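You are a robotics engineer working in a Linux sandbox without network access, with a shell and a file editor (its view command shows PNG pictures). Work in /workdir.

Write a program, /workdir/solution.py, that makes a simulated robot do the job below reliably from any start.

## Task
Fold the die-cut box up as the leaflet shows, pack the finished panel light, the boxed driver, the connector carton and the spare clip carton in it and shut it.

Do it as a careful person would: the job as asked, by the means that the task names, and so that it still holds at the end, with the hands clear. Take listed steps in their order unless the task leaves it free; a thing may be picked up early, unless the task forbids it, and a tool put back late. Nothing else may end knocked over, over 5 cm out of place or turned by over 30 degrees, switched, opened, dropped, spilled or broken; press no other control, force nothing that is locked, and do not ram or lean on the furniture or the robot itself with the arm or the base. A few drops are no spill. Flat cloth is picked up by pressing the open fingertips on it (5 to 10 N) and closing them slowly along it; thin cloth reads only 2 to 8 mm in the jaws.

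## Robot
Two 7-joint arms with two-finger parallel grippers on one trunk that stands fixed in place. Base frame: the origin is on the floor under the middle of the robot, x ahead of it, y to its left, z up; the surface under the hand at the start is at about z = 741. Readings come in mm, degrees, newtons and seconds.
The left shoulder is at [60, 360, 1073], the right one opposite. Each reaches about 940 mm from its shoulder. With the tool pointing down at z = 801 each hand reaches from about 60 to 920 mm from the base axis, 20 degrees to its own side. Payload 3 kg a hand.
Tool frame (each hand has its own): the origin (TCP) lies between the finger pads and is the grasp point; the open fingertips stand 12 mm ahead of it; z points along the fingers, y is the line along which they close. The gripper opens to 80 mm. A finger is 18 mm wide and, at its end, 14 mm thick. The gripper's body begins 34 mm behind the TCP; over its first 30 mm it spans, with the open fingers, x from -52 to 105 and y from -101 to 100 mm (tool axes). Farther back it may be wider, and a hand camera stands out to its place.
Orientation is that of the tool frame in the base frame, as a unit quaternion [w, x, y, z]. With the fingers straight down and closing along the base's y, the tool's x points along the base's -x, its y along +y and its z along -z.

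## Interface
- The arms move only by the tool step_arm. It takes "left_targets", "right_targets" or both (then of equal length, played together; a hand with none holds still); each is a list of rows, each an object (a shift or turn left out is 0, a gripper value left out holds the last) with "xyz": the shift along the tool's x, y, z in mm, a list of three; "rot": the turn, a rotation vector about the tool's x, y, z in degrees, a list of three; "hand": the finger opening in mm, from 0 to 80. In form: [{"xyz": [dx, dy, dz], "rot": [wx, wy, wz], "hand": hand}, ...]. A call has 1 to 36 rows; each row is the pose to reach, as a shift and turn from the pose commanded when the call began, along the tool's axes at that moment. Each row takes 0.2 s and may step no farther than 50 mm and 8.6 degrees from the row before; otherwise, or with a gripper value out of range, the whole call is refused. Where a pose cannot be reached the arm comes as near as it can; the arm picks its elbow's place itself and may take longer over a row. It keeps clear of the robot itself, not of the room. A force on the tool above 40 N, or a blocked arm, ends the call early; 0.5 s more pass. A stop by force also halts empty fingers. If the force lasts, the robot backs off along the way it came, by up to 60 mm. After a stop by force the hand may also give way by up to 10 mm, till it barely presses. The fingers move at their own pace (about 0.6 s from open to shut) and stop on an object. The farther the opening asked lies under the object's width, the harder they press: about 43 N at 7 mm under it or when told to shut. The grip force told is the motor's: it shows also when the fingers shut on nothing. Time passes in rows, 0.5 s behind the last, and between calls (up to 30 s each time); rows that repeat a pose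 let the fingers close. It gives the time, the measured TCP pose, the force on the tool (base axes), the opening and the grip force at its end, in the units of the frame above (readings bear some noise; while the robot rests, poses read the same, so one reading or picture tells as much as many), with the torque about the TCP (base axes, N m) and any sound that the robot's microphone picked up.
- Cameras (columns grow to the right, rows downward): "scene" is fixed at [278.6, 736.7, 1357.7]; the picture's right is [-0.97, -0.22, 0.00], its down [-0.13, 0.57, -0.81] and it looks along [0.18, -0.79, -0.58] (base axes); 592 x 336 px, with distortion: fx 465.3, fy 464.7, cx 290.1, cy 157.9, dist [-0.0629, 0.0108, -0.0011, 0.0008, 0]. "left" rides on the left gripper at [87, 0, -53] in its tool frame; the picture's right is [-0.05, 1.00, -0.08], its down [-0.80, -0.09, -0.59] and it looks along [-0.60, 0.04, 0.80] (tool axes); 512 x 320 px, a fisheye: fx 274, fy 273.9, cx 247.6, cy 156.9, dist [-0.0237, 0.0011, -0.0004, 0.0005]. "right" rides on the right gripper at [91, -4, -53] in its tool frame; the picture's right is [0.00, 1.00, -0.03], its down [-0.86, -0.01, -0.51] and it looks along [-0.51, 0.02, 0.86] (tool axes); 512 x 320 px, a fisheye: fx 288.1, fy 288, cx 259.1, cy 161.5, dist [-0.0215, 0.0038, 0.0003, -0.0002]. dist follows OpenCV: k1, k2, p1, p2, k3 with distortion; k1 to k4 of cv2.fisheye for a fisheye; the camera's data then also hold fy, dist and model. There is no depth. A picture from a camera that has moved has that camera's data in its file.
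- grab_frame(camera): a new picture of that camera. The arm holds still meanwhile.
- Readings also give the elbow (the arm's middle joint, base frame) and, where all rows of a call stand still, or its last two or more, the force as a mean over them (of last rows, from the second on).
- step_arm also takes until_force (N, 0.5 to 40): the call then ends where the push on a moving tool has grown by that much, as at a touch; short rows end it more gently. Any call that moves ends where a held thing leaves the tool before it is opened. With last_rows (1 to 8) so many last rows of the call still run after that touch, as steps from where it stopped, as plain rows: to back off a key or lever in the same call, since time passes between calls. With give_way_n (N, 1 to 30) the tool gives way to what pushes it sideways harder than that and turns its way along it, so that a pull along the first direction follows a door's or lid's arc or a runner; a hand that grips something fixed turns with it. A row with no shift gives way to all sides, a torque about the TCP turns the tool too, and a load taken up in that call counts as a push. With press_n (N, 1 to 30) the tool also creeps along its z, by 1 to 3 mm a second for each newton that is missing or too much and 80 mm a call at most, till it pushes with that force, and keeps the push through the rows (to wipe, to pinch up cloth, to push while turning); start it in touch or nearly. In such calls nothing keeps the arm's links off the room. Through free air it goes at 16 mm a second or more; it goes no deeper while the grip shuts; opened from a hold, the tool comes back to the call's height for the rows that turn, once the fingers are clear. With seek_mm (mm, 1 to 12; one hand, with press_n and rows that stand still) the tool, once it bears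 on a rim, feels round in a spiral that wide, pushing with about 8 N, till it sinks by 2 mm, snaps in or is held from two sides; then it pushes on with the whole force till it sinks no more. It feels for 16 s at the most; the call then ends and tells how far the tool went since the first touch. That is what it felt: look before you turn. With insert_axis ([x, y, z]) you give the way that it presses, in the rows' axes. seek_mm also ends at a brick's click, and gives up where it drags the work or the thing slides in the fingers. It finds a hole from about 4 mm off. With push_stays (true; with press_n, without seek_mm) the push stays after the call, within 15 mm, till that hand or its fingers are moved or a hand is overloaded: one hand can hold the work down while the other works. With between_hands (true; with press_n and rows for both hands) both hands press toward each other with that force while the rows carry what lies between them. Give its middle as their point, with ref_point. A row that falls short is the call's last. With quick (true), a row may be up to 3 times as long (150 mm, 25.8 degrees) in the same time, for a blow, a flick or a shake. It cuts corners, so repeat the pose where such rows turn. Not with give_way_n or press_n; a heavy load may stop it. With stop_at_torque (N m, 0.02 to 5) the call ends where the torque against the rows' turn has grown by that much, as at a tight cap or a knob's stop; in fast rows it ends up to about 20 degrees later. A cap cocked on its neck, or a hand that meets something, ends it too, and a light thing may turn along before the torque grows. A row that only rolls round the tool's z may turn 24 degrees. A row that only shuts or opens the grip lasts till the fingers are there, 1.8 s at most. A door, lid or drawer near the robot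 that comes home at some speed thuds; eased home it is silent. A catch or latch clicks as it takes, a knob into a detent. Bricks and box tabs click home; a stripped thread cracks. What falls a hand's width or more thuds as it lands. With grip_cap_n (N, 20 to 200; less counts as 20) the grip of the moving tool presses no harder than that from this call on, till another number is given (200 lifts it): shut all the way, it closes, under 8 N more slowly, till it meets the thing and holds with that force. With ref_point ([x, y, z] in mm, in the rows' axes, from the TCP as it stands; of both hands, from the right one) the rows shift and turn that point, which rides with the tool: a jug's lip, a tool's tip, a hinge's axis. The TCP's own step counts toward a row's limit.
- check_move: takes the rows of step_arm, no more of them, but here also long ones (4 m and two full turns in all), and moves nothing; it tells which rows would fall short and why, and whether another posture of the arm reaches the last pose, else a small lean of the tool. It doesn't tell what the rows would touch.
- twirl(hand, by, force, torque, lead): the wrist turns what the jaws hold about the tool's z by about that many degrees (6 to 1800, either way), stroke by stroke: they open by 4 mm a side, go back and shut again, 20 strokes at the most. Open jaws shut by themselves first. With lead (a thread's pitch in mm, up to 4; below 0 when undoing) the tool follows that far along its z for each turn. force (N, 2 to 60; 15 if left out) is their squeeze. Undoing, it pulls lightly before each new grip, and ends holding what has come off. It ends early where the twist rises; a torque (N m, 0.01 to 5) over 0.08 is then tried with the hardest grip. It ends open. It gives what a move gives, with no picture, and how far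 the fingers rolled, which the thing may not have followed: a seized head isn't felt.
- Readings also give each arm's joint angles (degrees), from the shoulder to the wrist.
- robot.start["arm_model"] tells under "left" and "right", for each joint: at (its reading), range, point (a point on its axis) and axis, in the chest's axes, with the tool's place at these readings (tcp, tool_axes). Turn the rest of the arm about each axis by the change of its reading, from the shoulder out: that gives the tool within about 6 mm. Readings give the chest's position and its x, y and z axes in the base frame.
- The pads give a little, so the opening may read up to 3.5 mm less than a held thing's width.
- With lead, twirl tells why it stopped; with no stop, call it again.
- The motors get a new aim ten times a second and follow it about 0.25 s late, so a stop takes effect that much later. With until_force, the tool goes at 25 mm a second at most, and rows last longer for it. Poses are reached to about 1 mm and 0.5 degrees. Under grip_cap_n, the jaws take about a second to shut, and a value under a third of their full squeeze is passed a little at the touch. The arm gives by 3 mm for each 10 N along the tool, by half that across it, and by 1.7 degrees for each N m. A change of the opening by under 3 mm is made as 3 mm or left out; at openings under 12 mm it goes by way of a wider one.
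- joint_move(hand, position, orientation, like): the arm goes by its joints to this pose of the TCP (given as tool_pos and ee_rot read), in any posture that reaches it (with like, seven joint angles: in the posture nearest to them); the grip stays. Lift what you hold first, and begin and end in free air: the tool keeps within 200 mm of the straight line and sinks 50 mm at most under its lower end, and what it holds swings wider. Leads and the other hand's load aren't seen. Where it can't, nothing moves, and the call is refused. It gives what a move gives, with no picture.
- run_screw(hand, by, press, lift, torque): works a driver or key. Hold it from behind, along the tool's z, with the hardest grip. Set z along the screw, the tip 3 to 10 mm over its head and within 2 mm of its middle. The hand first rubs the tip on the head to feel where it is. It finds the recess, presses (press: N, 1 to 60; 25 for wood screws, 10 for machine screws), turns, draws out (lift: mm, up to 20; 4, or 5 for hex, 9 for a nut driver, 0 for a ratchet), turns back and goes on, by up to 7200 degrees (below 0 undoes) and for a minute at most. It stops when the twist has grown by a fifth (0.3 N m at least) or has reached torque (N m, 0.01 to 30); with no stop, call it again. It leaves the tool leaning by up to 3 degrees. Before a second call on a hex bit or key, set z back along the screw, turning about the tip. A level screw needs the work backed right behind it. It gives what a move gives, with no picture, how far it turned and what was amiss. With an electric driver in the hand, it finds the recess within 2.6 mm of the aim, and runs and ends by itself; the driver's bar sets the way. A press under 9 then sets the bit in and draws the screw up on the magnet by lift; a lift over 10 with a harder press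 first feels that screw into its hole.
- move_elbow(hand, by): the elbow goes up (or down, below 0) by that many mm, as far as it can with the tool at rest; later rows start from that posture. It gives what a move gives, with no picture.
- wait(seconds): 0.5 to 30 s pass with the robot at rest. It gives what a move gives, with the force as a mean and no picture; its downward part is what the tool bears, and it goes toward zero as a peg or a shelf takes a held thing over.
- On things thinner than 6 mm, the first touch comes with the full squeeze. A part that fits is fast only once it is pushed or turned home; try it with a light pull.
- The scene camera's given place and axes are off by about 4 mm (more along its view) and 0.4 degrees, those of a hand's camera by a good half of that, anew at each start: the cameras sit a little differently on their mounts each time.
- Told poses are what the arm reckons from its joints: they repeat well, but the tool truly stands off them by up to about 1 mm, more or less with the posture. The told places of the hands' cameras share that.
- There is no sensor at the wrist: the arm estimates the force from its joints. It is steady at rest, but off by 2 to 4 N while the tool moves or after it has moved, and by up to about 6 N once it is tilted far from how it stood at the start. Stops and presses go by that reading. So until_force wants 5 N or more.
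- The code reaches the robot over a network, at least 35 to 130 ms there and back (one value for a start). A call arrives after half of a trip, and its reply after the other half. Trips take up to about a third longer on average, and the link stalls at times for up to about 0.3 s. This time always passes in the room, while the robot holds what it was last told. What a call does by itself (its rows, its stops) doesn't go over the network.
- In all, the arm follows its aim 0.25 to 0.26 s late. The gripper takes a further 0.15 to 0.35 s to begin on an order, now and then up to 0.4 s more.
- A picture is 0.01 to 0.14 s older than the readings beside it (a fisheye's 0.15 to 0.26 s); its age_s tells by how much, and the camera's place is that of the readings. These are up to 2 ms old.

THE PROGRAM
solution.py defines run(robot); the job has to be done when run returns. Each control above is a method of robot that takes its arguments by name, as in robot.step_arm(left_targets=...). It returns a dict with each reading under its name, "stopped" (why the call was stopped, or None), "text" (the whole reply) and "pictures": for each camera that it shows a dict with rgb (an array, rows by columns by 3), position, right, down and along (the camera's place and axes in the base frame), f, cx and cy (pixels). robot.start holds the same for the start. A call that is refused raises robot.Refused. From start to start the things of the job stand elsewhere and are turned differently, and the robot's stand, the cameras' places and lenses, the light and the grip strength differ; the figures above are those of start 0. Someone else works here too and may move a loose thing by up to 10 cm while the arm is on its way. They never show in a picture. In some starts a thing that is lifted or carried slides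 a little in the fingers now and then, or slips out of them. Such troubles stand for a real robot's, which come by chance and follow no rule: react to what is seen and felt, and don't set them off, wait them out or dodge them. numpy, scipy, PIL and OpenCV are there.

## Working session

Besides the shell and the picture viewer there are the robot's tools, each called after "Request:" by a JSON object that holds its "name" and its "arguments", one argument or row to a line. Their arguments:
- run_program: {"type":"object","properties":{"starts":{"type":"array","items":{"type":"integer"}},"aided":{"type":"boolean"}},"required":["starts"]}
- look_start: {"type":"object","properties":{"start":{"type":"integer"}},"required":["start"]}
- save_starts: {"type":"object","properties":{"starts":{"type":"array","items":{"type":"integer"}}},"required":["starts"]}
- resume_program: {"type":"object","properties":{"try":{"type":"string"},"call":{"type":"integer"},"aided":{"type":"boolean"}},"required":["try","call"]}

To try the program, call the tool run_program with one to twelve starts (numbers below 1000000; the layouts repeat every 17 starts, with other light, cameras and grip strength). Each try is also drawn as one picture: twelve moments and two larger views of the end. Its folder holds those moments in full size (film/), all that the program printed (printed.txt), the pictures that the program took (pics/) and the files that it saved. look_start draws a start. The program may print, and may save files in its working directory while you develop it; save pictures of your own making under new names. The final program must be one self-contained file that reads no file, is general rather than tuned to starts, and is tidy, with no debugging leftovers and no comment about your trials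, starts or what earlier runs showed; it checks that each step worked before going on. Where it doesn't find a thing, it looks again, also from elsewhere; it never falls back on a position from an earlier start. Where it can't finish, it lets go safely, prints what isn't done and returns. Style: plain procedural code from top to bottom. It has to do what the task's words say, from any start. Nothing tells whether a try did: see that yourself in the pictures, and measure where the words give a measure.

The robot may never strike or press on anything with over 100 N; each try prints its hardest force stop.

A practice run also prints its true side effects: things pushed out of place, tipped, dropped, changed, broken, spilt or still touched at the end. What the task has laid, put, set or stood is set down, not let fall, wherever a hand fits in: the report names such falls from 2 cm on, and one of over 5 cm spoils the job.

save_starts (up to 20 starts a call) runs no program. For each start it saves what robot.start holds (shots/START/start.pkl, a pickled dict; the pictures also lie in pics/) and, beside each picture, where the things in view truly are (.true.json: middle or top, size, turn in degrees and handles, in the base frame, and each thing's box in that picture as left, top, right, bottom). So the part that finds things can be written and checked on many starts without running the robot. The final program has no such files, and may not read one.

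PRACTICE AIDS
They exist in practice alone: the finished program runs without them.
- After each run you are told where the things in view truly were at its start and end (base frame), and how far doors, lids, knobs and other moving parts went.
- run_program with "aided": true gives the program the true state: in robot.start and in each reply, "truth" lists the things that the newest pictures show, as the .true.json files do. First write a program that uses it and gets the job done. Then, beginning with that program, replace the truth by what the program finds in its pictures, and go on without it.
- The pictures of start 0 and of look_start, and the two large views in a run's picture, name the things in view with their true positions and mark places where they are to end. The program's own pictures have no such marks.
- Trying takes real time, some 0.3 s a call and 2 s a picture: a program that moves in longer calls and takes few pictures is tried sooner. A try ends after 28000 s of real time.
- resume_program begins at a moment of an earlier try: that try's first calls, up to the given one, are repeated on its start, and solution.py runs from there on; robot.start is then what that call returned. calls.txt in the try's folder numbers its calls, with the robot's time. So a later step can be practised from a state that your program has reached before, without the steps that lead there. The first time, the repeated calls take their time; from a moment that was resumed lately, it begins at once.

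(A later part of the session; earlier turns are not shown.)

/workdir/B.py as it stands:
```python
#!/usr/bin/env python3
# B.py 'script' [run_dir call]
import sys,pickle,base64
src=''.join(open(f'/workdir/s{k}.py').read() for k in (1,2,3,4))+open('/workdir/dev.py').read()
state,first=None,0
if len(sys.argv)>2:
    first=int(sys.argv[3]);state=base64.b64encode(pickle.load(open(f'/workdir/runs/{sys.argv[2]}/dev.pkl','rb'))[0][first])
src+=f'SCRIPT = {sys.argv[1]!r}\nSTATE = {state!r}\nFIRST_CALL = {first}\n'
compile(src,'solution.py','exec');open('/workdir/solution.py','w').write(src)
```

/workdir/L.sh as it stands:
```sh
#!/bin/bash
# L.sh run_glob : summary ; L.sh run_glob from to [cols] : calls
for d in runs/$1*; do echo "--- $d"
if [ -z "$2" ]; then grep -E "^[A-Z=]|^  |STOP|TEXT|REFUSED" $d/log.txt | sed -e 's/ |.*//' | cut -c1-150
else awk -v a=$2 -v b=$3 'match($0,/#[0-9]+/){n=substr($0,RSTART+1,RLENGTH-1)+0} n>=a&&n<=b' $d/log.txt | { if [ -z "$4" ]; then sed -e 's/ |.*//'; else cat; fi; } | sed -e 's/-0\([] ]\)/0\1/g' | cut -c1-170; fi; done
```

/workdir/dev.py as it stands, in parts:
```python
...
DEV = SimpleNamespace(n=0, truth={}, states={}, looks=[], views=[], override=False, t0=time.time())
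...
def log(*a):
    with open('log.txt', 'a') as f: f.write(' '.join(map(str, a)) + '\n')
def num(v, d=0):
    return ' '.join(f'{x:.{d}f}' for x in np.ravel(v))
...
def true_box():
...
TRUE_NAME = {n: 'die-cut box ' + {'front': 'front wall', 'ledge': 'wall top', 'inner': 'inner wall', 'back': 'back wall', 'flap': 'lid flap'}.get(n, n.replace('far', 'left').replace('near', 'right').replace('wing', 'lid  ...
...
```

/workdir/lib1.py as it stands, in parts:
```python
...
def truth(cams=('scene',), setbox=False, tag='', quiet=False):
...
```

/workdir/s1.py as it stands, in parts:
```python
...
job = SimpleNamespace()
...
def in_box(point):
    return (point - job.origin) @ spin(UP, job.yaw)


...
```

```bash
cd /workdir && ls runs/078_start8/pics runs/078_start8/film; grep -n "def astride_corner" -A22 runs/076_start5/solution.py; tail -3 runs/076_start5/solution.py | head -1 | cut -c1-1500
```

```text
runs/078_start8/film:
00_0s.png
01_58s.png
02_97s.png
03_165s.png
04_271s.png
05_378s.png
06_588s.png
07_767s.png
08_949s.png
09_1173s.png
10_1263s.png
11_1329s.png

runs/078_start8/pics:
692_left.json
692_left.png
694_right.json
694_right.png
701_scene.json
701_scene.png
703_scene.json
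703_scene.png
710_scene.json
710_scene.png
715_scene.json
715_scene.png
725_left.json
725_left.png
727_right.json
727_right.png
731_left.json
731_left.png
733_right.json
733_right.png
737_left.json
737_left.png
739_right.json
739_right.png
742_scene.json
742_scene.png
743_left.json
743_left.png
744_right.json
744_right.png
1416:def astride_corner(angle, flap, slack=0):
1417-    """One fingertip on the lid's back, the other bending the flap in to this angle."""
1418-    reach = np.array([55.2, 1.5]) + 26 * heading(flap) + 1.5 * heading(flap - 90)
1419-    return behind_lid(angle, 130, angle - 180 + bearing(reach), norm(reach) + slack)
1420-
1421-
1422-def ease_lid_up():
1423-    """Lift the lid by its flap and let it back, so that it rests a little above the table."""
1424-    for top in (64, 76, 84):
1425-        pinch_flap()
1426-        go('right', [flap_grip(top * t, 92 + (40 - top) * t, 0, 32) for t in np.linspace(0, 1, 16)])
1427-        travel('right', [flap_grip(top * t, 92 + (40 - top) * t, 0, 32) for t in np.linspace(1, 0.25, 10)]
1428-               + [flap_grip(16, 88, 40, 32)] * 4 + [flap_grip(16, 88, 40, 90)])
1429-        travel('right', [(box_point(-110, -290, 215), box_orient(180), 80)])
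1430-        job.folds['back'] = 14
1431-        look(HANDS, 'back')
1432-        if job.folds['back'] > 7:
1433-            return
1434-    raise Stuck('the lid does not stay off the table')
1435-
1436-
1437-def tuck_lid(flap):
1438-    """Bring the lid down with its flap bent in, so that the wings and the flap enter. Returns whether they did."""
--
1606:SCRIPT = "C=('left','right')\nup=box_orient(180)\nhover('left',(box_point(-88,58,60),up,0))\nset_fingers('left',0)\nfeel('left',(box_point(-88,58,30),up))\np=job.aim['left']\ngo('left',[p]*3+[shifted(p,box_vector(0,-10,0))],press_n=5,step=2)\nstand_aside('left')\npeek('carton',C);things('c')\npinch_side(70)\npinch_flap()\ntop=60\ngo('right', [flap_grip(top * t, 92 - 67 * t, 0, 32) for t in np.linspace(0, 1, 16)])\npeek('top',('scene','left'))\ntravel('right', [flap_grip(a, f, 0, 32) for a,f in np.linspace((top,25),(19,58), 10)] + [flap_grip(16, 58, 40, 32)] * 4 + [flap_grip(16, 58, 40, 90)])\npeek('rest',('scene','left'))\nhook_under(185.2)\ndef astride_corner(angle, flap, slack=0):\n    reach = np.array([45.2, 1.5]) + 26 * heading(flap) + 1.5 * heading(flap - 90)\n    return behind_lid(angle, 140, angle - 180 + bearing(reach), norm(reach) + slack)\ngo('right', [behind_lid(angle, np.interp(angle, (5, 30, 90), (174, 168, 160))) for angle in np.linspace(5, 100, 28)])\npeek('100',('scene','left'))\ngo('right', [behind_lid(102, 150, -45), astride_corner(105, 65, 12), astride_corner(108, 80), astride_corner(110, 96)], step=8)\nlet_side_go(320)\npeek('110',('scene','left'))\ntuck_lid(106)\npeek('169',C)\ngo('right', [behind_lid(angle, 140, -10) for angle in np.linspace(169,181, 12)], until_force=12, step=4)\ngo('right', [job.aim['right']] * 12, press_n=12)\npeek(f'press',C)\ntravel('right', [raised(job.aim['right'], 130)], step=8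)\npeek('off',C);pause(20);peek('+20',C)\nstand_aside('right')"
1607-STATE = b'eJzt3X2Qa3d933FdXz/XtDuEZOwMEzQMIcIEIooMAkT2VFfVqrqyqufnp330XnN9r3vvmthJAE2pba67kATkKbiTWimUhg6TmXQ6Ce4kXsWFxkmgQzxN6Tg2WZ5CUjJ2aIIz5SHu7krnp6u390ErHZ1zftzv5w/2vva70v6+v+85P/vuHqB99cPfuNGzl/d0fJtXL16462Jn709nV9c29v501eJGp97xLRg/m/j8Tr6wsPW3H//Sje+8+xMLxite8fNfWfiNVywYrZ/2feeJX6otzH927xO/sGD8s137Xlgw/smv3r375aub11xYPHfH6u5b7b5bb6W9910XjMEfVvc+W+oNPjv4w+rBX2vc7Bl8dvXIr+0Z5mfXWpd99k7v4LP1wTvsrPLu82fObZirNJLm93j34A08g6yOU47/zZt3s1N+7GM7eWTBuPj42m765cZgQ83P7vzhmb3P9Mv3fXTw5rVrB+Wlt+29zVjl975i8ObJTw7Kp8r98urOmO89c9Hs0Vzy8A9bf31ZE/Pbr3n2Z3780ccX5r/V/X83vOuxzdEe5z/y7L954fV3/sXC1oOlr96y+vr/ubD1/A8eevqx71T65a++748+/PbX/f7C/P955aevf9Nr/3JhvrV0+1Pf/tT398pbX/+VP06+4wtvWZh/9qb//PBffuU3F+a/9vi7n/wvbysNXr2R/dDf3H7nzqsHi9i69S1f/dYrT72hX357H8OVz5srX9289uLZMyure11e6md18+TG8t2d/XenN/jD6uYNG+fPn20u3ruqdsjcD/Xd1XfuN6E+a37dyA5tvWSVan9X79m5K87csb53o61fs/fVz+zdSa9b6PkGV8f807u31M59ZSzd9hOfSX/r/oWt3xl8jbHw9v7ttvXUzs2287nV9evcfX+tz/HO6h1+Z+1f7v24Kt87+BYXk5fdWZnN/t4Nyxsr+9xZ6s2Nxtnxy++72Sy/f3B7v+Fjgztr/ZYDb6r5kZvqfQ/dcNWXPU8ddMn84XPLr3rohpML8xXz0no+tnsj3dp/tdG/hYav3qpcflt8M/C/fm3x63+3sFX462s/+Jn/+vsLW3++e+vd+yf9N7/9PVu7b3bZq9c/svE7d773u6Nvbn72sst1/dWX3U3rr+nvxi39o6337g8MtiXfv3BX11/7kvvnXvMtjcsPAfOzx1/QPTs30Prq4oWVzubLvMtnzyy/66f7HzqbJxfP3HXZP8k2f+zcPXfdfd8bm8vnL6y+8a57zm6cWbxwYfG+zuZNzQury+fPXdy4cM/yRucjnc1r9r6ys3nduZX+l3ykc9pzf+fUiaXOg51Mx3f6xOmT93fWc5vXrGzcd/fq7kuuWgt2Ln2gXz25eSLUSSaT8Rd3svcfpz0bnaVLp/qXzWveb+xdNa//F8YXdvdp80NGZ6e8nl0v7H6X9ZL6HqdPPtBZb106FXvm+hf+/B/c9tn5C3OfveedH3t+/nu9dz7yspvvmO9+8YP/+5/ueFDf6j31qPeJ8hvMj+rr/mT+Lb/6dy8+v7X7fR7omEfOPt/x/r3v11/nR9v99f3Vuf69+8tHr/PH0t9/2U++44mt335k+c/u/fTzW9d0P/H4254oKf9W/aGnbnvHE/NvOvlTj128mDfrpuef/sVn/sf31Dp3RnvX+XvO9c/G1Eu/77X91fr/bervv//qx74x/2T7Z3M/ceFz808E/vTC4//hha3XffObTz5zzR9vffXF1/7tnZ/+g/m3fu9339j45Jf33n397MHv9x99L7/1S/fdZHznuZ+s33DbdcaPPPvPf/22W3+k9+9u9J1a+Ppvzn/uOw9X1r795Narl29JvD//e/O777ez1rXzZ1f6/+p0zdrZ8+cv7FwzO3+6cH6ngdOVzWvOrq7s/MvP7p/OnDu3emH3T1cvLe5cqDtfdnLnn1S7H69eO7t4d2c9vfPPruXFs4sXdq6s9dap6zOV//Sq33tv0eg8sLPSzevXFi94L+78o233Lfbwc2fO3dFZ//Dul2Zv+cE/DrxQGHzpy3are0vw7twju19/0+5ndr+t+Ykbzq1e9nZ9XfZ+199782c++yvm+/3DvfLIG75s71OXveM9m9ee37m+zpw75Pr6s9sfTT/z223j1pf/+rd/47//TG/vfrjtwb3ra/PkfYs/N/juD33oG+X3/zdvr//dd7brwuo+7/rd2z91YucCrG9etfSmy2/CX9zvJgzf+OgJj0QikUgkEolEIpFIJBKJRCKRSCQSiUQikUgkEolEIpFIJBKJRCKRSCQSiUQikUgkbsuJ3Ti9CMnROTESp1cjOTAn9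o3Tq5K8JPsPSibmuhwxKJmYSzLunGRgDufYg5KJOZPJByUTszUWDEomZkesHJQMbIaZxaBkXjOIDEqTyKA0iQxKk8igNIkMSo/McE4yKCsjc9IkMihNInPSJDIoTaLzoK6oi0HjOXls/WZO54djUFfAxDSe06Frt+P725of1kH9sA1sijE4v0HHXrLGmXxOh79ch8VrlWlbdXg3JhuVrUu0KFO36PguTD4p+9c6RaZuzA29TzMl51Z9vEzbj0tanmI6Llj9OJm2D/d0Os1kxunU2Uy9fDc1OMVEjtGxRr0d/QZOtTPT31c72deM/l3CoWYOWZG10aSro1/vQCNHL8r6uL2nI19vZwP7Zqrtn2wjXNnSUa+3s4GDMs0AJtgHF/dzyMvtbODgTN7asbZA427sXP/hmUV3DjWq+/qPyCzac6ZR3dd/VGbRnyONar78ozODBh3pVPPlj5EZdOhAp3qvfrzMoEf7W9V79eNlBj3a36reqx8rM2jRgVa1Xvx4sb5FJ3rVevHjxfoWnehV57WPF8s7dKZZndc+Xizv0JlmdV77eLG8Q2ea1XjpY8bqDp3pVuOljxvLW3SkWZ3XPmYsb9GRZjVe+rixukVnutV46ePH6iad6FbjpR8nVrdpf7c6r/1YOWCV2jQ73UIdXvwxs+8adWl12rE4vPzjZb8l6tLpRMtzUwPHyX4LnGADHOlzwtW5qINjZJ/1Hb9/h9qcfHHu6WHs7LO6Y/fvVJNTrc0tTYyZ/RZ3/Ok41OOUa3NHE2Nmv8VNMh9Hepx+aW7oYqzsu7bJJuRAixYszQVdjJV9lzbpjGzv0IqluaCNcbLf0iafkt0dWrEyF7QxTl66tCmGZHuHVizMBW2MkX2WNsWQbO/QgoW5oY0xss/SJp+R7R1asTIXtDFO9lnZxCOyuUOLluZ0G+Nlv5VNMh0nOrRmcY63MV72W9kkG+BEg9asz/k+xsm+K5tsA+xv0JL1uaCPcbLvyibbANsbtGR9LuhjnOy/sgl3wO4Gp1+fSxoZIwcsbMItsLm/6dfnnl6OyOQduKG56dfnqnYOy4ErmnAP7O1s+vW5rKEDM2UDTrc1/fpc2NS+OWgxk+2A7T1NvT53trVPDlrKZDtge0dTr8+1nR3e6MQNONTO9Otzb2+HdjpFA440M/36pni9nd0e3MGEW2Df0qdZ5fTvYHe3M2rAjqVPs0qr+rSt21k1YMPSp1qlVX3a1u2sGrBh6VOt0qI27ev2kG/p8pVPuUpL2rSv3cO+pbtXPv0qp+/SxnYP+5buXrkVq7Qu9ndp0Q7MeuEWLdO62N+lNTsw43Uf3oIjsb9LS3Zgtss+qgVH4kyT2vwi3j2DmmXTOq7Zvh4miXZNzmjBtvYwYbRqchaLtbuHiaNTj9av1YkuJo4+LVq9Ume6mCaatGjpMp1rY6po0aB1i3S2jynj/gYtWqHTbVgQl3doxfKc78KauLpDCwbghjasimsbtGgGjvdhXVzaoGVTcLgPS+PG/iydhJONWBzX9Wf1MBxrxPK4rL0ZzMOhTmaQcfuxo72ZT2e/xjTKmP3MvjubZsTGNIo7+rFvSrrOaTcu6OdKHNQkC3G8nytwUBMvxtF2rthBTT8ryxc29ne+QgY13W471c2VPqiJhzWDdR35Pa/0QbloaQfnCpyTK/5t+9iRQblziS/JFTmocX8u5KbYNSV37YA+K1WxZUTua1+v1e5m9vNxZef6LXm2w3Fr1+O37fRCzcxwMG5tuR/dFj6zsbi0XxXdFj+Tkbi019Fo1oD183Bnny+NZk1YOwt39rh/NOvDwkG4s8GDo1crlo3Bld0dGr3asWQEruzs6OjU0vRrdWNXY0anrixZq7taOkY06syqpbqknWNGo+YsXKrjvRw/GjVo8VId62PC6NOj5St1oonJo0+fM1mpnQ1MGV1andE6bVq9BdGl11mt05bFWxJNmp3VMu1YuzXRpNlZLdOOtVsUPZqd0SptWbtF0aPZGa3SlrVbFC2andEi7Vi6ddGh29ms0ZalWxcdup3NGu1YuZXRoN2ZLNGWlVsZDdqdyRJtWbmV0aDbWSzRpqVP0OzBFdd3O4MV2rX0SXo9pOTubmewQLuWPmGvhxbd263167Nt6RP3emjRrd1avz7blj5Nq4dX3dit9euzbenTtXpE2XXdWr48+5Y+Za+HV13XreXLs3n9UzR7eNVtjVq9Oqf6mKTfQ0rua9Dq1U0Qaxs6Ts8z3YsZrdkNsba1oxuf7WZYv17XxdoWndoMN6/N6ljbq8274eKlzS7WNm3Pbrh4abOPtc3PdjvcuzI7Y+0uzGQ73LsyR2Ltdrj2vy1l4bqcjus2xJoFWb8ut8Q1G2LNhKxfl+vi9IbIoI4bZzbE0jldGYMyI4PSLTIoyTAyJ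00ig9IkMihNMv1sZEq2RO4fTSJz0iQyKD0y+ZxkULZGBqVJZFCaRAalUWRQukUGpVtkTppFBqVbZFC6RQalWWRQEolEIpFIJBKJRCKRSCQSiUQikUgkEolEIpFIJLPJwz8/+ENno7O0efXqyh2rnXrHt/7h9dap6zffeeOXPn737853HuhkOjufqm9edSbYufSBB3foO31yfTGZTMZf3Mnef5z27LzFqesfGTzpsfei1c1rNhaXzq521rPrhdOe+zvrpf6LT5z+7u2fOvFAZ/23LoVvfFQeDpFIJBKJRCKRSCQSiUQikUgkEolEIpFIJBKJRCKRSCQSiUQikUgkEolEIpFIJBKJ+yL/W9aaRP5n4jWJ/D8w6JEj/m9NZGBuyTiDkom5IMcalEzMuUw2KBmY7ZluUDIx22LRoGRiM47Vc5KJzSizG5QMzNLMflAyMUti46BkYtPEiUHJwCaIk4NScXoTdIjTMxqN07vh3jg9mQPi9La4L05P5Kg4vT+uidODGDtOb5TTcXr/jx2nN8ypOL3vk8fpnbM5Tm+3BXF6C+2J07tsZZzey5nG6c2dRZze01nE6T2dbZzeXQvj9FbaFKe3efo4vYM2x+ntnjxO75xTcXrfjx2nN8zxOD2AceP0PrkmTg/iqDi9P+6L0xPZP07viovj9GhG4/Ru6BCnZ7QXpzdBp8ig9IoMSq/IoDSKDEqTyJw0iQxKk8igNIkMSpPIoDSJDEqTyKA0iQxKk8icNIkMSpPIoDSJDEqTyKA0iQxKk8igNInMSZPIoDSJDEqTyKA0iQxKk8ig9Ihdc5JBTRmZkyaRQWkSGZQmkUFpEhmUJpFBaRIZlB6xa04yqCkjc9IkMihNIoPSJDIoTSKD0iQyKE0ig9IjMidNIoPSJDIoTSKD0iQyKE0ig9IkMihNInPSJDIoPWLTnGRQ00YGpUlkUJpEBqVJZFCaRAalSWRQmkQGpUfsmpMMasrInDSJDEqTyKA0iQxKk8igNIkMSpPIoPSIXXOSQU0ZGZQmkUFpEhmUJpFBaRIZlCaRQWkSmZMmkUHpEbvmJIOaMjIoTSKD0iQyKE0ig9IkMihNIoPSJDIoPWLbnGRQ00UGpUlkUJpE5qRJZFCaRAalSWRQmkQGpUdsm5MMarrIoDSJDEqTyKA0iQxKk8igNIkMSpPIoDSJzEmP2DYnGdR0kUFpEhmUJpFBaRIZlCaRQWkSGZQesW9OMqipIoPSJDIoTSKD0iQyKE0ig9IkMic9Yt+cZFBTRQalSWRQmkQGpUlkUJpEBqVJZFB6xMY5yaCmiQxKk8igNIkMSpPIoDSJDEqTyKD0iJ1zkkFNEVsHJbOaPHYPSuY1YRwalAzsuHF4UCpO74Pr4/SAGKf3w7VxejAHxumNcVmcHscYcXqL3BGnp3CMOL1Vzsbp3Z8kTu+ZI3F606eK05tnZ5zea0vi9CbaEaf32No4vZszjNNbO6M4va2Wx+kNnXWc3l/L4vRG2hanN3raOL1/9sfpHZ8wTm+bc3F6548Zp7fLBXF6BGPF6U1yVZwexmFxem9cGaeHsk+c3hKXx+nxqDi9EdpExqRbZE6aReakW2RMukXmpFlkTrpFxqRbZE6aReakW2RMukXmpFlkTrpFxiSRSCQSiUQikUgkEolEIpFIJBKJRCKRSCQSiUQyuzz85l/r/6Gz0VnavO7s6uLa2dWNznp2vXDac39nvfRgJ9PxnT5xu+fG01c90FlvXQp7uoPXti4Z/T+s90bcvmPUHri9hjrcXkUdbq+gPnAb62ljPW2sp431tLGeNtbTxnraWE/7gPW0l1GH20uoD9xFP13000U/XfTTRT9d9NNFP13000U/XfTTRT9d9NM9oJ/2Iupwu9V3D/330H8P/ffQfw/999B/D/330H8P/ffQfw/999B/D/330H8P/fcO6p9uwg243vc29m8b+7eN/dvG/m1j/7axf9vYv23s3zb2bxv7t43928b+bWP/trF/29i/bezfNvZvG/u3jf3bPmj/anAVrvTteWjg9VGb+63qsLnfqg6b+63qsLnfqg6b+63qsLnfqg6b+63qsLnfqk434QZch2twFeZ+l+ESXIQLfXsxLy/m5cW8vJiXF/PyYl5ezMuLeXkxLy/m5cW8vJiXF/PyYl5ezMuLeXkxLy/m5cW8vJiXF/PyYl5ezMuLeXkxLy/m5T1oXnk4B2f7NjBfA/M1MF8D8zUwXwPzNTBfA/M1MF8D8zUwXwPzNTBfA/M1MF8D8zUwXwPzNTBfA/M1MF8D8zUwXwPzNTBfA/M1MF8D8zUwX+Og+WbgNJyCk323cH2YVv/+iutD1ddQh9W/v+L6UPUV1GHz+lB12Lw+VB02rw9Vh83rQ9XpJtyA63ANrsIVuAyX4CJcgPNwD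s7CGTgNp2BeHwk4DsfgaN9tXF+m1d9HcH2p+hrqsPr7CK4vVV9BHVZ/H8H1pepLqMPm9aXqsHl9qTrdhBtwHa7BVbgCl+ESXIQLcB7OwVk4A6fhFJyEE3AcjsFROAKHYaPvLq4/0x5Y/f0R15+qr6IOq78/4vpT9WXUYfX3R1x/qr6IOmxef6pON+EGXIdrcBWuwGW4BBfhApyHc3AWzsBpOAUn4QQch2NwFI7AYRjXnycEB+FA3z1cr6Y9sPr7Pq5XVV9FHVZ/38f1qurLqMPq7/u4XlV9EXVY/X0f16tyE27AdbgGV+EKXIZLcBEuwHk4B2fhDJyGU3ASTsBxOAZH4Qgchg04BAdhXK8eP+yDvfBc39u4vk2rn8fg+lb1VdRh9fMYXN+qvow6rH4eg+tb1RdRh9XPY3B9KzfhBlyHa3AVrsBluAQX4QKch3NwFs7AaTgFJ+EEHIdjcBSOwGHYgENwEA7AftgHe2Fe34MM6wZeD/sGH//14KP587OB1c/PzDqsfn5m1mH18zOzDqufn5l1WP38zKzD6udnZh1WPz8z63QTbsB1uAZX4QpchktwES7AeTgHZ+EMnIZTcBJOwHE4BkfhCByGDTgEB+EA7Id9sBeeg82ouoHXw7w//HAADsKh/kcv7i/T6ueduL9UfRV1WP28E/eXqi+jDqufd+L+UvVF1GH1807cX8pNuAHX4RpchStwGS7BRbgA5+EcnIUzcBpOwUk4AcfhGByFI3AYNuAQHIQDsB/2wV54Dh5kWDfwetgH++EAHIR5fxlwGI70Pxq4/0x7YPXzaNx/qr6COqx+Ho37T9WXUIfVz6Nx/6l6C3W6CTfgOlyDq3AFLsMluAgX4Dycg7NwBk7DKTgJJ+A4HIOjcAQOwwYcgoNwAPbDPtgLz8GDDOsGXg/7YD8cgINwCDbgMIz7zxOFY3C8/7GF+9W0B1a/H8D9quorqMPq9wO4X1V9CXVY/X4A96uqt1Cnm3ADrsM1uApX4DJcgotwAc7DOTgLZ+A0nIKTcAKOwzE4CkfgMGzAITgIB2A/7IO98Bw8yLBu4PWwD/bDATgIh2ADDsMROArHYNyvngSchFNwuv+xjfvbtPr9DO5vVV9BHVa/n8H9repLqMPq9zO4v1W9hTrdhBtwHa7BVbgCl+ESXIQLcB7OwVk4A6fhFJyEE3AcjsFROAKHYQMOwUE4APthH+yF5+BBhnUDr4d9sB8OwEE4BBtwGI7AUTgGx+EEnIRTMO/vDJyFc3C+/7GL88G0+v0ZzgdVX0EdVr8/w/mg6kuow+r3ZzgfVL2FOt2EG3AdrsFVuAKX4RJchAtwHs7BWTgDp+EUnIQTcByOwVE4AodhAw7BQTgA+2Ef7IXn4EGGdQOvh32wHw7AQTgEG3AYjsBROAbH4QSchFNwGs7AWTgH83wowEW41P/Yw/lh2gOr32fi/FD1ZdRh9ftMnB+qvog6rH6fifNDuQk34Dpcg6twBS7DJbgIF+A8nIOzcAZOwyk4CSfgOByDo3AEDsMGHIKDcAD2wz7YC8/BgwzrBl4P+2A/HICDcAg24DAcgaNwDI7DCTgJp+A0nIGzcA7OwwW4COP88JThClyFa/2P2zh/THtg9ftmnD+qvow6rH7fjPNH1RdRh9Xvm3H+KDfhBlyHa3AVrsBluAQX4QKch3NwFs7AaTgFJ+EEHIdjcBSOwGHYgENwEA7AftgHe+E5eJBh3cDrYR/shwNwEA7BBhyGI3AUjsFxOAEn4RSchjNwFs7BebgAF+ESXIYrcBXG+eOpww24Ofi42f+ofv8/sAdWv/8367D6/b9Zh9Xv/806rH7/b9Zh9ft/s0434QZch2twFa7AZbgEF+ECnIdzcBbOwGk4BSfhBByHY3AUjsBh2IBDcBAOwH7YB3vhOdiMqht4PeyD/XAADsIh2IDDcASOwjE4DifgJJyC03AGzsI5OA8X4CJcgstwBa7CNbgON2CcV57WqNuwZxH1gb0430yr5y9wvqn6Muqwev4C55uqL6IOq+cvcL4pN+EGXIdrcBWuwGW4BBfhApyHc3AWzsBpOAUn4QQch2NwFI7AYdiAQ3AQDsB+2Ad74Tl4kGHdwOthH+yHA3AQDsEGHIYjcBSOwXE4ASfhFJyGM3AWzsF5uAAX4RJchitwFa7BdbgBN+HWqNuwB+fZS863JdRhz3L/o4Hz0LR6Hgbnoaovow6r52FwHqr6Iuqweh4G56FyE27AdbgGV+EKXIZLcBEuwHk4B2fhDJyGU3ASTsBxOAZH4Qgchg04BAfhAOyHfbAXnoMHGdYNvB72wX44AAfhEGzAYTgCR+EYHIcTcBJOwWk4A2fhHJyHC3ARLsFluAJX4RpchxtwE26Nug2b5+HwfEF9CXWY52Gb5+MK6rBnt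f+xhfOzpV4/avV8Es5PVV9CHVbPJ+H8VPUW6nQTbsB1uAZX4QpchktwES7AeTgHZ+EMnIZTcBJOwHE4BkfhCByGDTgEB+EA7Id9sBeegwcZ1g28HvbBfjgAB+EQbMBhOAJH4RgchxNwEk7BaTgDZ+EcnIcLcBEuwWW4AlfhGlyHG3ATbo26DZvn5/B8QX0Jddg8P4fnG+orqMMvOT9hzxrqA7dx3rbV9xu1el4M562qL6EOq+fFcN6qegt1ugk34Dpcg6twBS7DJbgIF+A8nIOzcAZOwyk4CSfgOByDo3AEDsMGHIKDcAD2wz7YC8/BgwzrBl4P+2A/HICDcAg24DAcgaNwDI7DCTgJp+A0nIGzcA7OwwW4CJfgMlyBq3ANrsMNuAm3Rt2GzfN2eL6gvoQ6bJ63w/MN9RXUYfO8VXXYw/MV9tzR/9jFedtV6xm1B1bP3+G8VfVF1GH1/B3OW+Um3IDrcA2uwhW4DJfgIlyA83AOzsIZOA2n4CScgONwDI7CETgMG3AIDsIB2A/7YC88Bw8yrBt4PeyD/XAADsIh2IDDcASOwjE4DifgJJyC03AGzsI5OA8X4CJcgstwBa7CNbgON+Am3Bp1GzbP2+H5gvoS6rB53g7PN9RXUIfN81bVYfO8VXWY52174B7O355a36g9sHp+Eeevqi+iDqvnF3H+KjfhBlyHa3AVrsBluAQX4QKch3NwFs7AaTgFJ+EEHIdjcBSOwGHYgENwEA7AftgHe+E5eJBh3cDrYR/shwNwEA7BBhyGI3AUjsFxOAEn4RSchjNwFs7BebgAF+ESXIYrcBWuwXW4ATfh1qjbsHn+Ds8X1JdQh83zd3i+ob6COmyev6oOm+evqsMenLfm+buN83ZbrXfU6nlNnLeqvog6rJ7XxHmr3IQbcB2uwVW4ApfhElyEC3AezsFZOAOn4RSchBNwHI7BUTgCh2EDDsFBOAD7YR/shefgQYZ1A6+HfbAfDsBBOAQbcBiOwFE4BsfhBJyEU3AazsBZOAfn4QJchEtwGa7AVbgG1+EG3IRbo27D5nk7PF9QX0IdNs/b4fmG+grqsHneqjpsnreqDnt4vg7s+aC5nt6IPbB63tSsw+p5U7MOq+dNzTrdhBtwHa7BVbgCl+ESXIQLcB7OwVk4A6fhFJyEE3AcjsFROAKHYQMOwUE4APthH+yF52Azqm7g9bAP9sMBOAiHYAMOwxE4CsfgOJyAk3AKTsMZOAvn4DxcgItwCS7DFbgK1+A63ICbcGvUbVg9b6rOF9SXUIfN83Z4vqG+gjpsnreqDpvnrarDHp6vA3tx3nrVeketnn/Feavqi6jD6vlXnLfKTbgB1+EaXIUrcBkuwUW4AOfhHJyFM3AaTsFJOAHH4RgchSNwGDbgEByEA7Af9sFeeA4eZFg38HrYB/vhAByEQ7ABh+EIHIVjcBxOwEk4BafhDJyFc3AeLsBFuASX4QpchWtwHW7ATbg16jasnn/FeTs8f1CHzfN2eL6hvoI6bJ63qg6b562qwx6erwMbOF8Ntf5Re2D1PC3OV1VvoU434QZch2twFa7AZbgEF+ECnIdzcBbOwGk4BSfhBByHY3AUjsBh2IBDcBAOwH7YB3vhOXiQYd3A62Ef7IcDcBAOwQYchiNwFI7BcTgBJ+EUnIYzcBbOwXm4ABfhElyGK3AVrsF1uAE34dao27B6nhbn6/D8QR1Wz9PifFX1FdRh83xVddg8X1Ud9uA8Nc/XFs7Xllr/qD2wet4W56uqt1Cnm3ADrsM1uApX4DJcgotwAc7DOTgLZ+A0nIKTcAKOwzE4CkfgMGzAITgIB2A/7IO98Bw8yLBu4PWwD/bDATgIh2ADDsMROArH4DicgJNwCk7DGTgL5+A8XICLcAkuwxW4CtfgOtyAm3Br1G1YPW+L83V4/qAOq+dtcb6q+grqsHreFuerqq+hDntwnprnaxvnaVv1M2r1PC3OU1VvoU434QZch2twFa7AZbgEF+ECnIdzcBbOwGk4BSfhBByHY3AUjsBh2IBDcBAOwH7YB3vhOXiQYd3A62Ef7IcDcBAOwQYchiNwFI7BcTgBJ+EUnIYzcBbOwXm4ABfhElyGK3AVrsF1uAE34dao27B6nhbn6fD8QR1Wz9PiPFX1FdRh9TwtzlNVX0Md9vD8NJ/3wnnaVf2MWj0vi/NU1Vuo0024AdfhGlyFK3AZLsFFuADn4RychTNwGk7BSTgBx+EYHIUjcBg24BAchAOwH/bBXngOHmRYN/B62Af74QAchEOwAYfhCByFY3AcTsBJOAWn4QychXNwHi7ARbgEl+EKXIVrcB1uwE24Neo2rJ6XxXk6PH9Qh9XzsjhPVX0FdVg9L4vzVNXXUIc9PD/N57dwfvZUf6P2wOp5V5yfyk24A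dfhGlyFK3AZLsFFuADn4RychTNwGk7BSTgBx+EYHIUjcBg24BAchAOwH/bBXngOHmRYN/B62Af74QAchEOwAYfhCByFY3AcTsBJOAWn4QychXNwHi7ARbgEl+EKXIVrcB1uwE24Neo2rJ53xfk5PH9Qh9Xzrjg/VX0FdVg974rzU9XXUIfV81c4z5TrcA2uwhW4DJfgIlyA83AOzsIZOA2n4CScgONwDI7CETgMG3AIDsIB2A/7YC88Bw8yrBt4PeyD/XAADsIh2IDDcASOwjE4DifgJJyC03AGzsI5OA8X4CJcgstwBa7CNbgON+Am3Bp1G1bPk+I8U/Ul1GH1PCnOM1VfQR1Wz5PiPFP1NdRh9XzThwYfzecjTefgLJyB03AKTsIJOA7H4CgcgcOwAYfgIByA/bAP9sJzsBlVN/B62Af74QAchEOwAYfhCByFY3AcTsBJOAWn4QychXNwHi7ARbgEl+EKXIVrcB1uwE24Neo2rJ6PNOuwej7SrMPq+UizDqvnI806rJ6PNOuwej7SrMPqeR3cv8oxOApH4DBswCE4CAdgP+yDvfAcPMiwbuD1sA/2wwE4CIdgAw7DETgKx+A4nICTcApOwxk4C+fgPFyAi3AJLsMVuArX4DrcgJtwa9RtWD1vh/tX1ZdQh9Xzdrh/VX0FdVg9b4f7V9XXUIfV8yC4X5R9sBeegwcZ1vH+XtgH++EAHIRDsAGH4QgchWNwHE7ASTgFp+EMnIVzcB4uwEW4BJfhClyFa3AdbsBNuDXqNqyen8L9oupLqMPq+SncL6q+gjqsnp/C/aLqa6jD6vf7uD6Vg3AINuAwHIGjcAyOwwk4CafgNJyBs3AOzsMFuAiX4DJcgatwDa7DDbgJt0bdhtXzJ7g+VX0JdVg9f4LrU9VXUIfV8ye4PlV9DXVY/b4U14NyEk7BaTgDZ+EcnIcLcBEuwWW4AlfhGlyHG3ATbo26Davfn+N6UPUl1GH1+3NcD6q+gjqsfn+O60HV11CH1e97MI8u5tHFPLqYRxfz6GIeXcyji3l0MY8u5tHFPLqYRxfz6GIeXcyji3l0MY8u5tHFPLqYRxfz6GIeXcyji3l0MY8e+u+h/x7676H/Hvrvof8e+u+h/x7676H/Hvrvof8e+u+h/x767w3772x0ljavvrC4/K7Oena9cNpzf2e99GAn0/GdPnH65A5al07dnLv2y19/5HX/ynjrP/ra1z530wXjzbv5waX+i69bXrywcf7cxc57OptXr58/u9LxHfxOgb2Xfm/+kY/t5itba3t5YX73ndZT8adefPHF+Ct3/mOfdzh98oG994hd+9FnP/mnnee2PvHpx9711h/9w/lX/fsP/NJbA380f00gePHzv/DE/NOvv+vR+/7lc/P5W//i45/8v1/ces/Tf/CF689+cWv+ZPtNf//uz2+9/Mm/KidueW5r93ue/tGNzj1v/P/a0Ybs'
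1608-FIRST_CALL = 694
SCRIPT = "C=('left','right')\nup=box_orient(180)\nhover('left',(box_point(-88,58,60),up,0))\nset_fingers('left',0)\nfeel('left',(box_point(-88,58,30),up))\np=job.aim['left']\ngo('left',[p]*3+[shifted(p,box_vector(0,-10,0))],press_n=5,step=2)\nstand_aside('left')\npeek('carton',C);things('c')\npinch_side(70)\npinch_flap()\ntop=60\ngo('right', [flap_grip(top * t, 92 - 67 * t, 0, 32) for t in np.linspace(0, 1, 16)])\npeek('top',('scene','left'))\ntravel('right', [flap_grip(a, f, 0, 32) for a,f in np.linspace((top,25),(19,58), 10)] + [flap_grip(16, 58, 40, 32)] * 4 + [flap_grip(16, 58, 40, 90)])\npeek('rest',('scene','left'))\nhook_under(185.2)\ndef astride_corner(angle, flap, slack=0):\n    reach = np.array([45.2, 1.5]) + 26 * heading(flap) + 1.5 * heading(flap - 90)\n    return behind_lid(angle, 140, angle - 180 + bearing(reach), norm(reach) + slack)\ngo('right', [behind_lid(angle, np.interp(angle, (5, 30, 90), (174, 168, 160))) for angle in np.linspace(5, 100, 28)])\npeek('100',('scene','left'))\ngo('right', [behind_lid(102, 150, -45), astride_corner(105, 65, 12), astride_corner(108, 80), astride_corner(110, 96)], step=8)\nlet_side_go(320)\npeek('110',('scene','left'))\ntuck_lid(106)\npeek('169',C)\ngo('right', [behind_lid(angle, 140, -10) for angle in np.linspace(169,181, 12)], until_force=12, step=4)\ngo('right', [job.aim['right']] * 12, press_n=12)\npeek(f'press',C)\ntravel('right', [raised(job.aim['right'], 130)], step=8)\npeek('off',C);pause(20);peek('+20',C)\nstand_aside
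```

View /workdir/runs/078_start8/film.png

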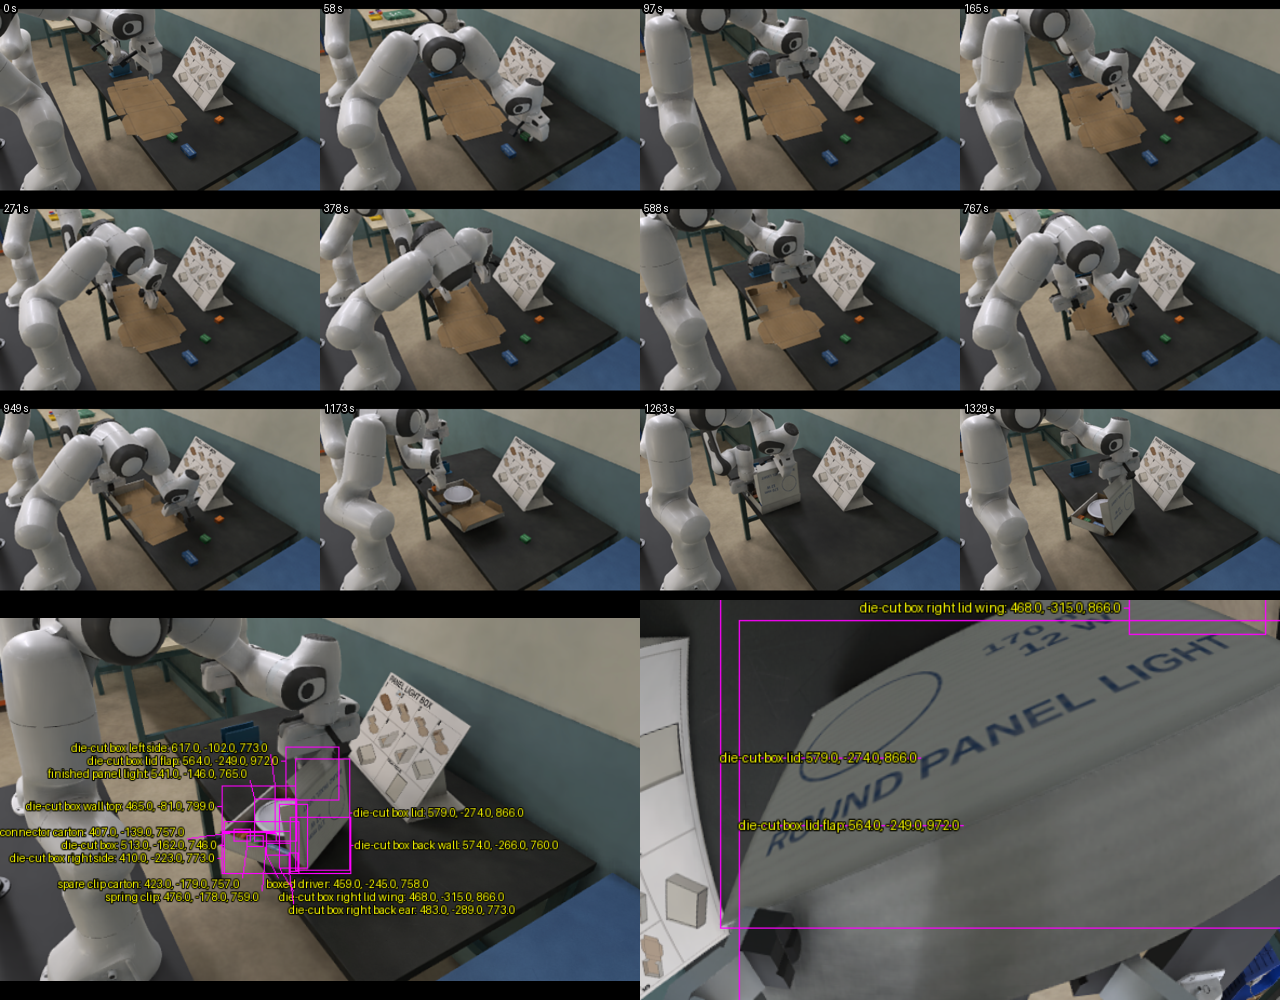

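```bash
cd /workdir; python3 -c "
import cv2,numpy as np
a=[cv2.imread(f'runs/078_start8/pics/{n}_scene.png')[30:230,170:400] for n in (710,715)]
cv2.imwrite('v/a.png',cv2.resize(np.hstack(a),None,fx=2.4,fy=2.4,interpolation=cv2.INTER_CUBIC))"
```

```text
(no output)
```

View /workdir/v/a.png

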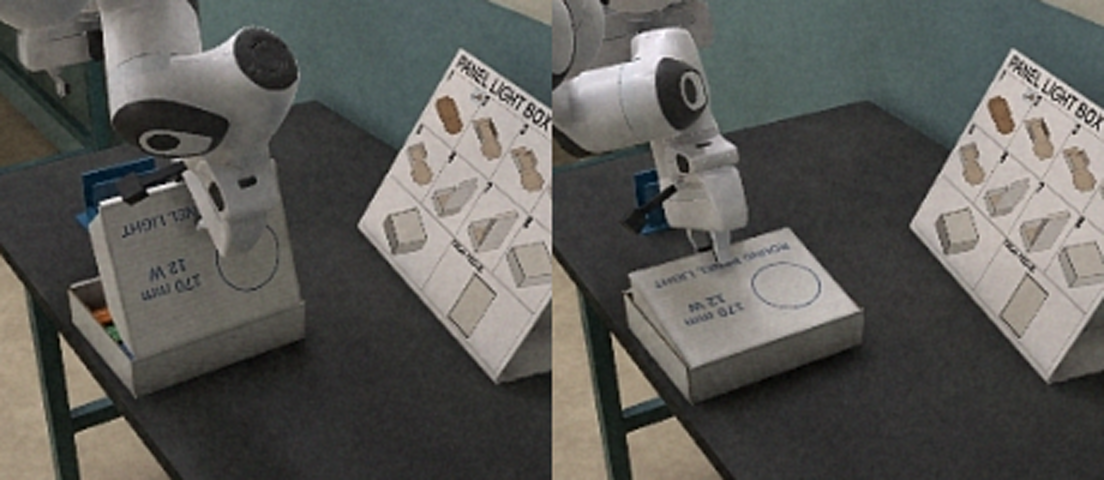

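```bash
cd /workdir && cat >> dev.py <<'EOF'
def lidpeek(tag):
    for c in ('scene', 'left'): job.robot.grab_frame(camera=c)
    t = true_box(); now = {n: DEV.truth[m]['now'] for n, m in TRUE_NAME.items() if m in DEV.truth}
    log('PEEK', tag, t and f'tray[{num(in_box(t[0])[:2], 1)} {t[1] - job.yaw:.1f}]', [now.get(n) for n in ('back', 'lid', 'flap')])
EOF
./B.py "
def astride_corner(angle, flap, slack=0, depth=36):
    reach = np.array([45.2, 1.5]) + depth * heading(flap) + 1.5 * heading(flap - 90)
    return behind_lid(angle, 140, angle - 180 + bearing(reach), norm(reach) + slack)
def tuck_lid(flap):
    lidpeek(110)
    for first, last in ((110, 128), (128, 150), (150, 163), (163, 169)):
        way = [astride_corner(angle, np.interp(angle, (110, 120), (96, 112)),0,np.interp(angle,(120,169),(36,24))) for angle in np.linspace(first, last, 8)]
        go('right', way, until_force=12); lidpeek(last)
    pause(10); lidpeek('+10')
    1/0
shut_lid()" 077_start8 628
```

```text
(no output)
```

Request:
{"name": "resume_program", "arguments": {
  "try": "077_start8",
  "call": 628,
  "aided": true
}}

```text
start 8: the program ran to its end; ended at 1295 s after 42 calls; force stops 0; side effects: pz box lid is still touched; picture: runs/079_start8/film.png
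truly, at the start (base frame, mm): die-cut box middle [607.0, 23.0, 746.0], turned 169.0 degrees; finished panel light middle [624.0, 336.0, 833.0], turned 0.0 degrees; die-cut box inside top [606.0, 21.0, 747.0], turned 169.0 degrees; boxed driver middle [572.0, -496.0, 755.0], turned -91.0 degrees; connector carton middle [840.0, -404.0, 754.0], turned 8.0 degrees; spare clip carton middle [561.0, -387.0, 754.0], turned 99.0 degrees; die-cut box right front ear middle [486.0, 171.0, 746.0], turned to 0.0 degrees (shut 90.0, open 0.0); spring clip middle [551.0, 330.0, 833.0], turned to -0.0 degrees (shut 0.0, open 140.0); die-cut box right side middle [463.0, 50.0, 746.0], turned to 0.0 degrees (shut 90.0, open 0.0); die-cut box front wall middle [630.0, 145.0, 746.0], turned to -0.0 degrees (shut 90.0, open 0.0); die-cut box wall top middle [635.0, 175.0, 746.0], turned to -0.0 degrees (shut 90.0, open 0.0); die-cut box inner wall middle [641.0, 203.0, 746.0], turned to -0.0 degrees (shut 90.0, open 0.0); spring clip middle [696.0, 330.0, 833.0], turned to -0.0 degrees (shut 0.0, open 140.0); die-cut box right back ear middle [440.0, -71.0, 746.0], turned to 0.0 degrees (shut 90.0, open 0.0); die-cut box back wall middle [584.0, -99.0, 746.0], turned to -0.0 degrees (shut 90.0, open 0.0); die-cut box lid flap middle [540.0, -329.0, 746.0], turned to 0.0 degrees (shut 90.0, open 0.0)
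truly, at the end (base frame, mm): die-cut box middle [558.0, -4.0, 746.0], turned -179.0 degrees; die-cut box lid flap middle [557.0, 81.0, 811.0], turned to 91.8 degrees (shut 90.0, open 0.0); die-cut box wall top middle [557.0, 91.0, 799.0], turned to 83.6 degrees (shut 90.0, open 0.0); die-cut box inner wall middle [557.0, 87.0, 774.0], turned to 95.6 degrees (shut 90.0, open 0.0); die-cut box front wall middle [557.0, 94.0, 773.0], turned to 89.5 degrees (shut 90.0, open 0.0); die-cut box lid middle [558.0, -13.0, 816.0], turned to 82.7 degrees (shut 90.0, open 0.0); die-cut box right front ear middle [467.0, 90.0, 772.0], turned to 89.6 degrees (shut 90.0, open 0.0); die-cut box left lid wing middle [674.0, -5.0, 796.0], turned to 88.2 degrees (shut 90.0, open 0.0); die-cut box right lid wing middle [442.0, -7.0, 796.0], turned to 88.2 degrees (shut 90.0, open 0.0); die-cut box left side middle [678.0, -2.0, 773.0], turned to 88.9 degrees (shut 90.0, open 0.0); die-cut box right side middle [439.0, -5.0, 773.0], turned to 90.1 degrees (shut 90.0, open 0.0); die-cut box back wall middle [559.0, -103.0, 773.0], turned to 86.8 degrees (shut 90.0, open 0.0); box leaflet middle [958.0, -111.0, 877.0], turned -101.0 degrees
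truly, parts that move: die-cut box right front ear turns from 90 (shut) to 0 (open) degrees: 0 at the start, 0 to 89.6 on the way, 89.6 at the end; spring clip turns from 0 (shut) to 140 (open) degrees: -0 at the start, -0 to -0 on the way, -0 at the end; die-cut box right side turns from 90 (shut) to 0 (open) degrees: 0 at the start, 0 to 90.1 on the way, 90.1 at the end; die-cut box front wall turns from 90 (shut) to 0 (open) degrees: -0 at the start, -0 to 89.5 on the way, 89.5 at the end; die-cut box wall top turns from 90 (shut) to 0 (open) degrees: -0 at the start, -0 to 83.6 on the way, 83.6 at the end; die-cut box inner wall turns from 90 (shut) to 0 (open) degrees: -0 at the start, -0 to 95.6 on the way, 95.6 at the end; spring clip turns from 0 (shut) to 140 (open) degrees: -0 at the start, -0 to -0 on the way, -0 at the end; die-cut box right back ear turns from 90 (shut) to 0 (open) degrees: 0 at the start, 0 to 91.5 on the way, 91.5 at the end
```

```bash
cd /workdir && ./L.sh 079 643 675 | cut -c1-140 | grep -v " end "
```

```text
--- runs/079_start8
 #643 shut_lid r [0.1 -31.1 210.3] e[0 1 -1] F[2 1 5] w57.3/1.0 o[1 2 -1] 
 #644 let_side_ l [-120.3 70.0 42.4] e[0 0 0] F[1 1 -1] w27.7/0.1 o[2 2 5] 
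 #645 let_side_ l [-120.4 70.7 104.8] e[0 1 0] F[1 1 -1] w27.7/0.0 o[2 2 4] 
 #646 stand_asi l [-120.0 135.2 124.9] e[0 0 0] F[1 1 0] w27.7/0.1 o[2 1 4] 
 #647 stand_asi l [-120.0 154.7 205.4] e[0 0 0] F[1 1 -2] w27.7/0.1 o[3 1 4] 
 #648 stand_asi l [30.2 319.1 235.9] e[0 -1 1] F[2 2 -1] w80.0/0.1 o[1 2 5] 
PEEK 110 tray[-0.5 1.3 0.4] [90.5, 20.5, 97.0]
 #651 tuck_lid r [0.3 10.2 180.5] e[0 1 -1] F[1 0 4] w48.8/3.2 o[2 1 -1] 
PEEK 128 tray[-0.5 1.2 0.4] [90.5, 37.0, 112.2]
 #654 tuck_lid r [-0.4 16.6 174.4] e[0 -31 40] F[0 2 3] w57.7/1.1 o[2 1 0] STOP in row 3 (right hand): the held thing left the tool; the com
 #655 tuck_lid r [-0.1 28.3 163.4] e[0 -19 29] F[4 2 2] w46.4/3.1 o[2 1 0] STOP in row 3 (right hand): the held thing left the tool; the com
 #656 tuck_lid r [0.1 47.6 135.3] e[0 0 1] F[3 2 4] w46.4/2.7 o[2 1 0] 
PEEK 150 tray[0.1 2.2 -0.0] [89.3, 60.0, 112.6]
 #659 tuck_lid r [-0.0 61.2 102.3] e[0 0 0] F[1 0 2] w46.4/3.1 o[2 1 0] 
PEEK 163 tray[-0.3 0.6 -0.0] [86.9, 75.9, 105.1]
 #662 tuck_lid r [0.0 64.6 86.3] e[0 0 0] F[-1 1 0] w45.6/0.6 o[2 1 0] 
PEEK 169 tray[0.0 -5.2 0.1] [86.7, 82.5, 91.8]
PEEK +10 tray[0.0 -5.2 0.1] [86.8, 82.7, 91.8]
FAIL ZeroDivisionError('division by zero') tuck_lid:11 < shut_lid:1480
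```

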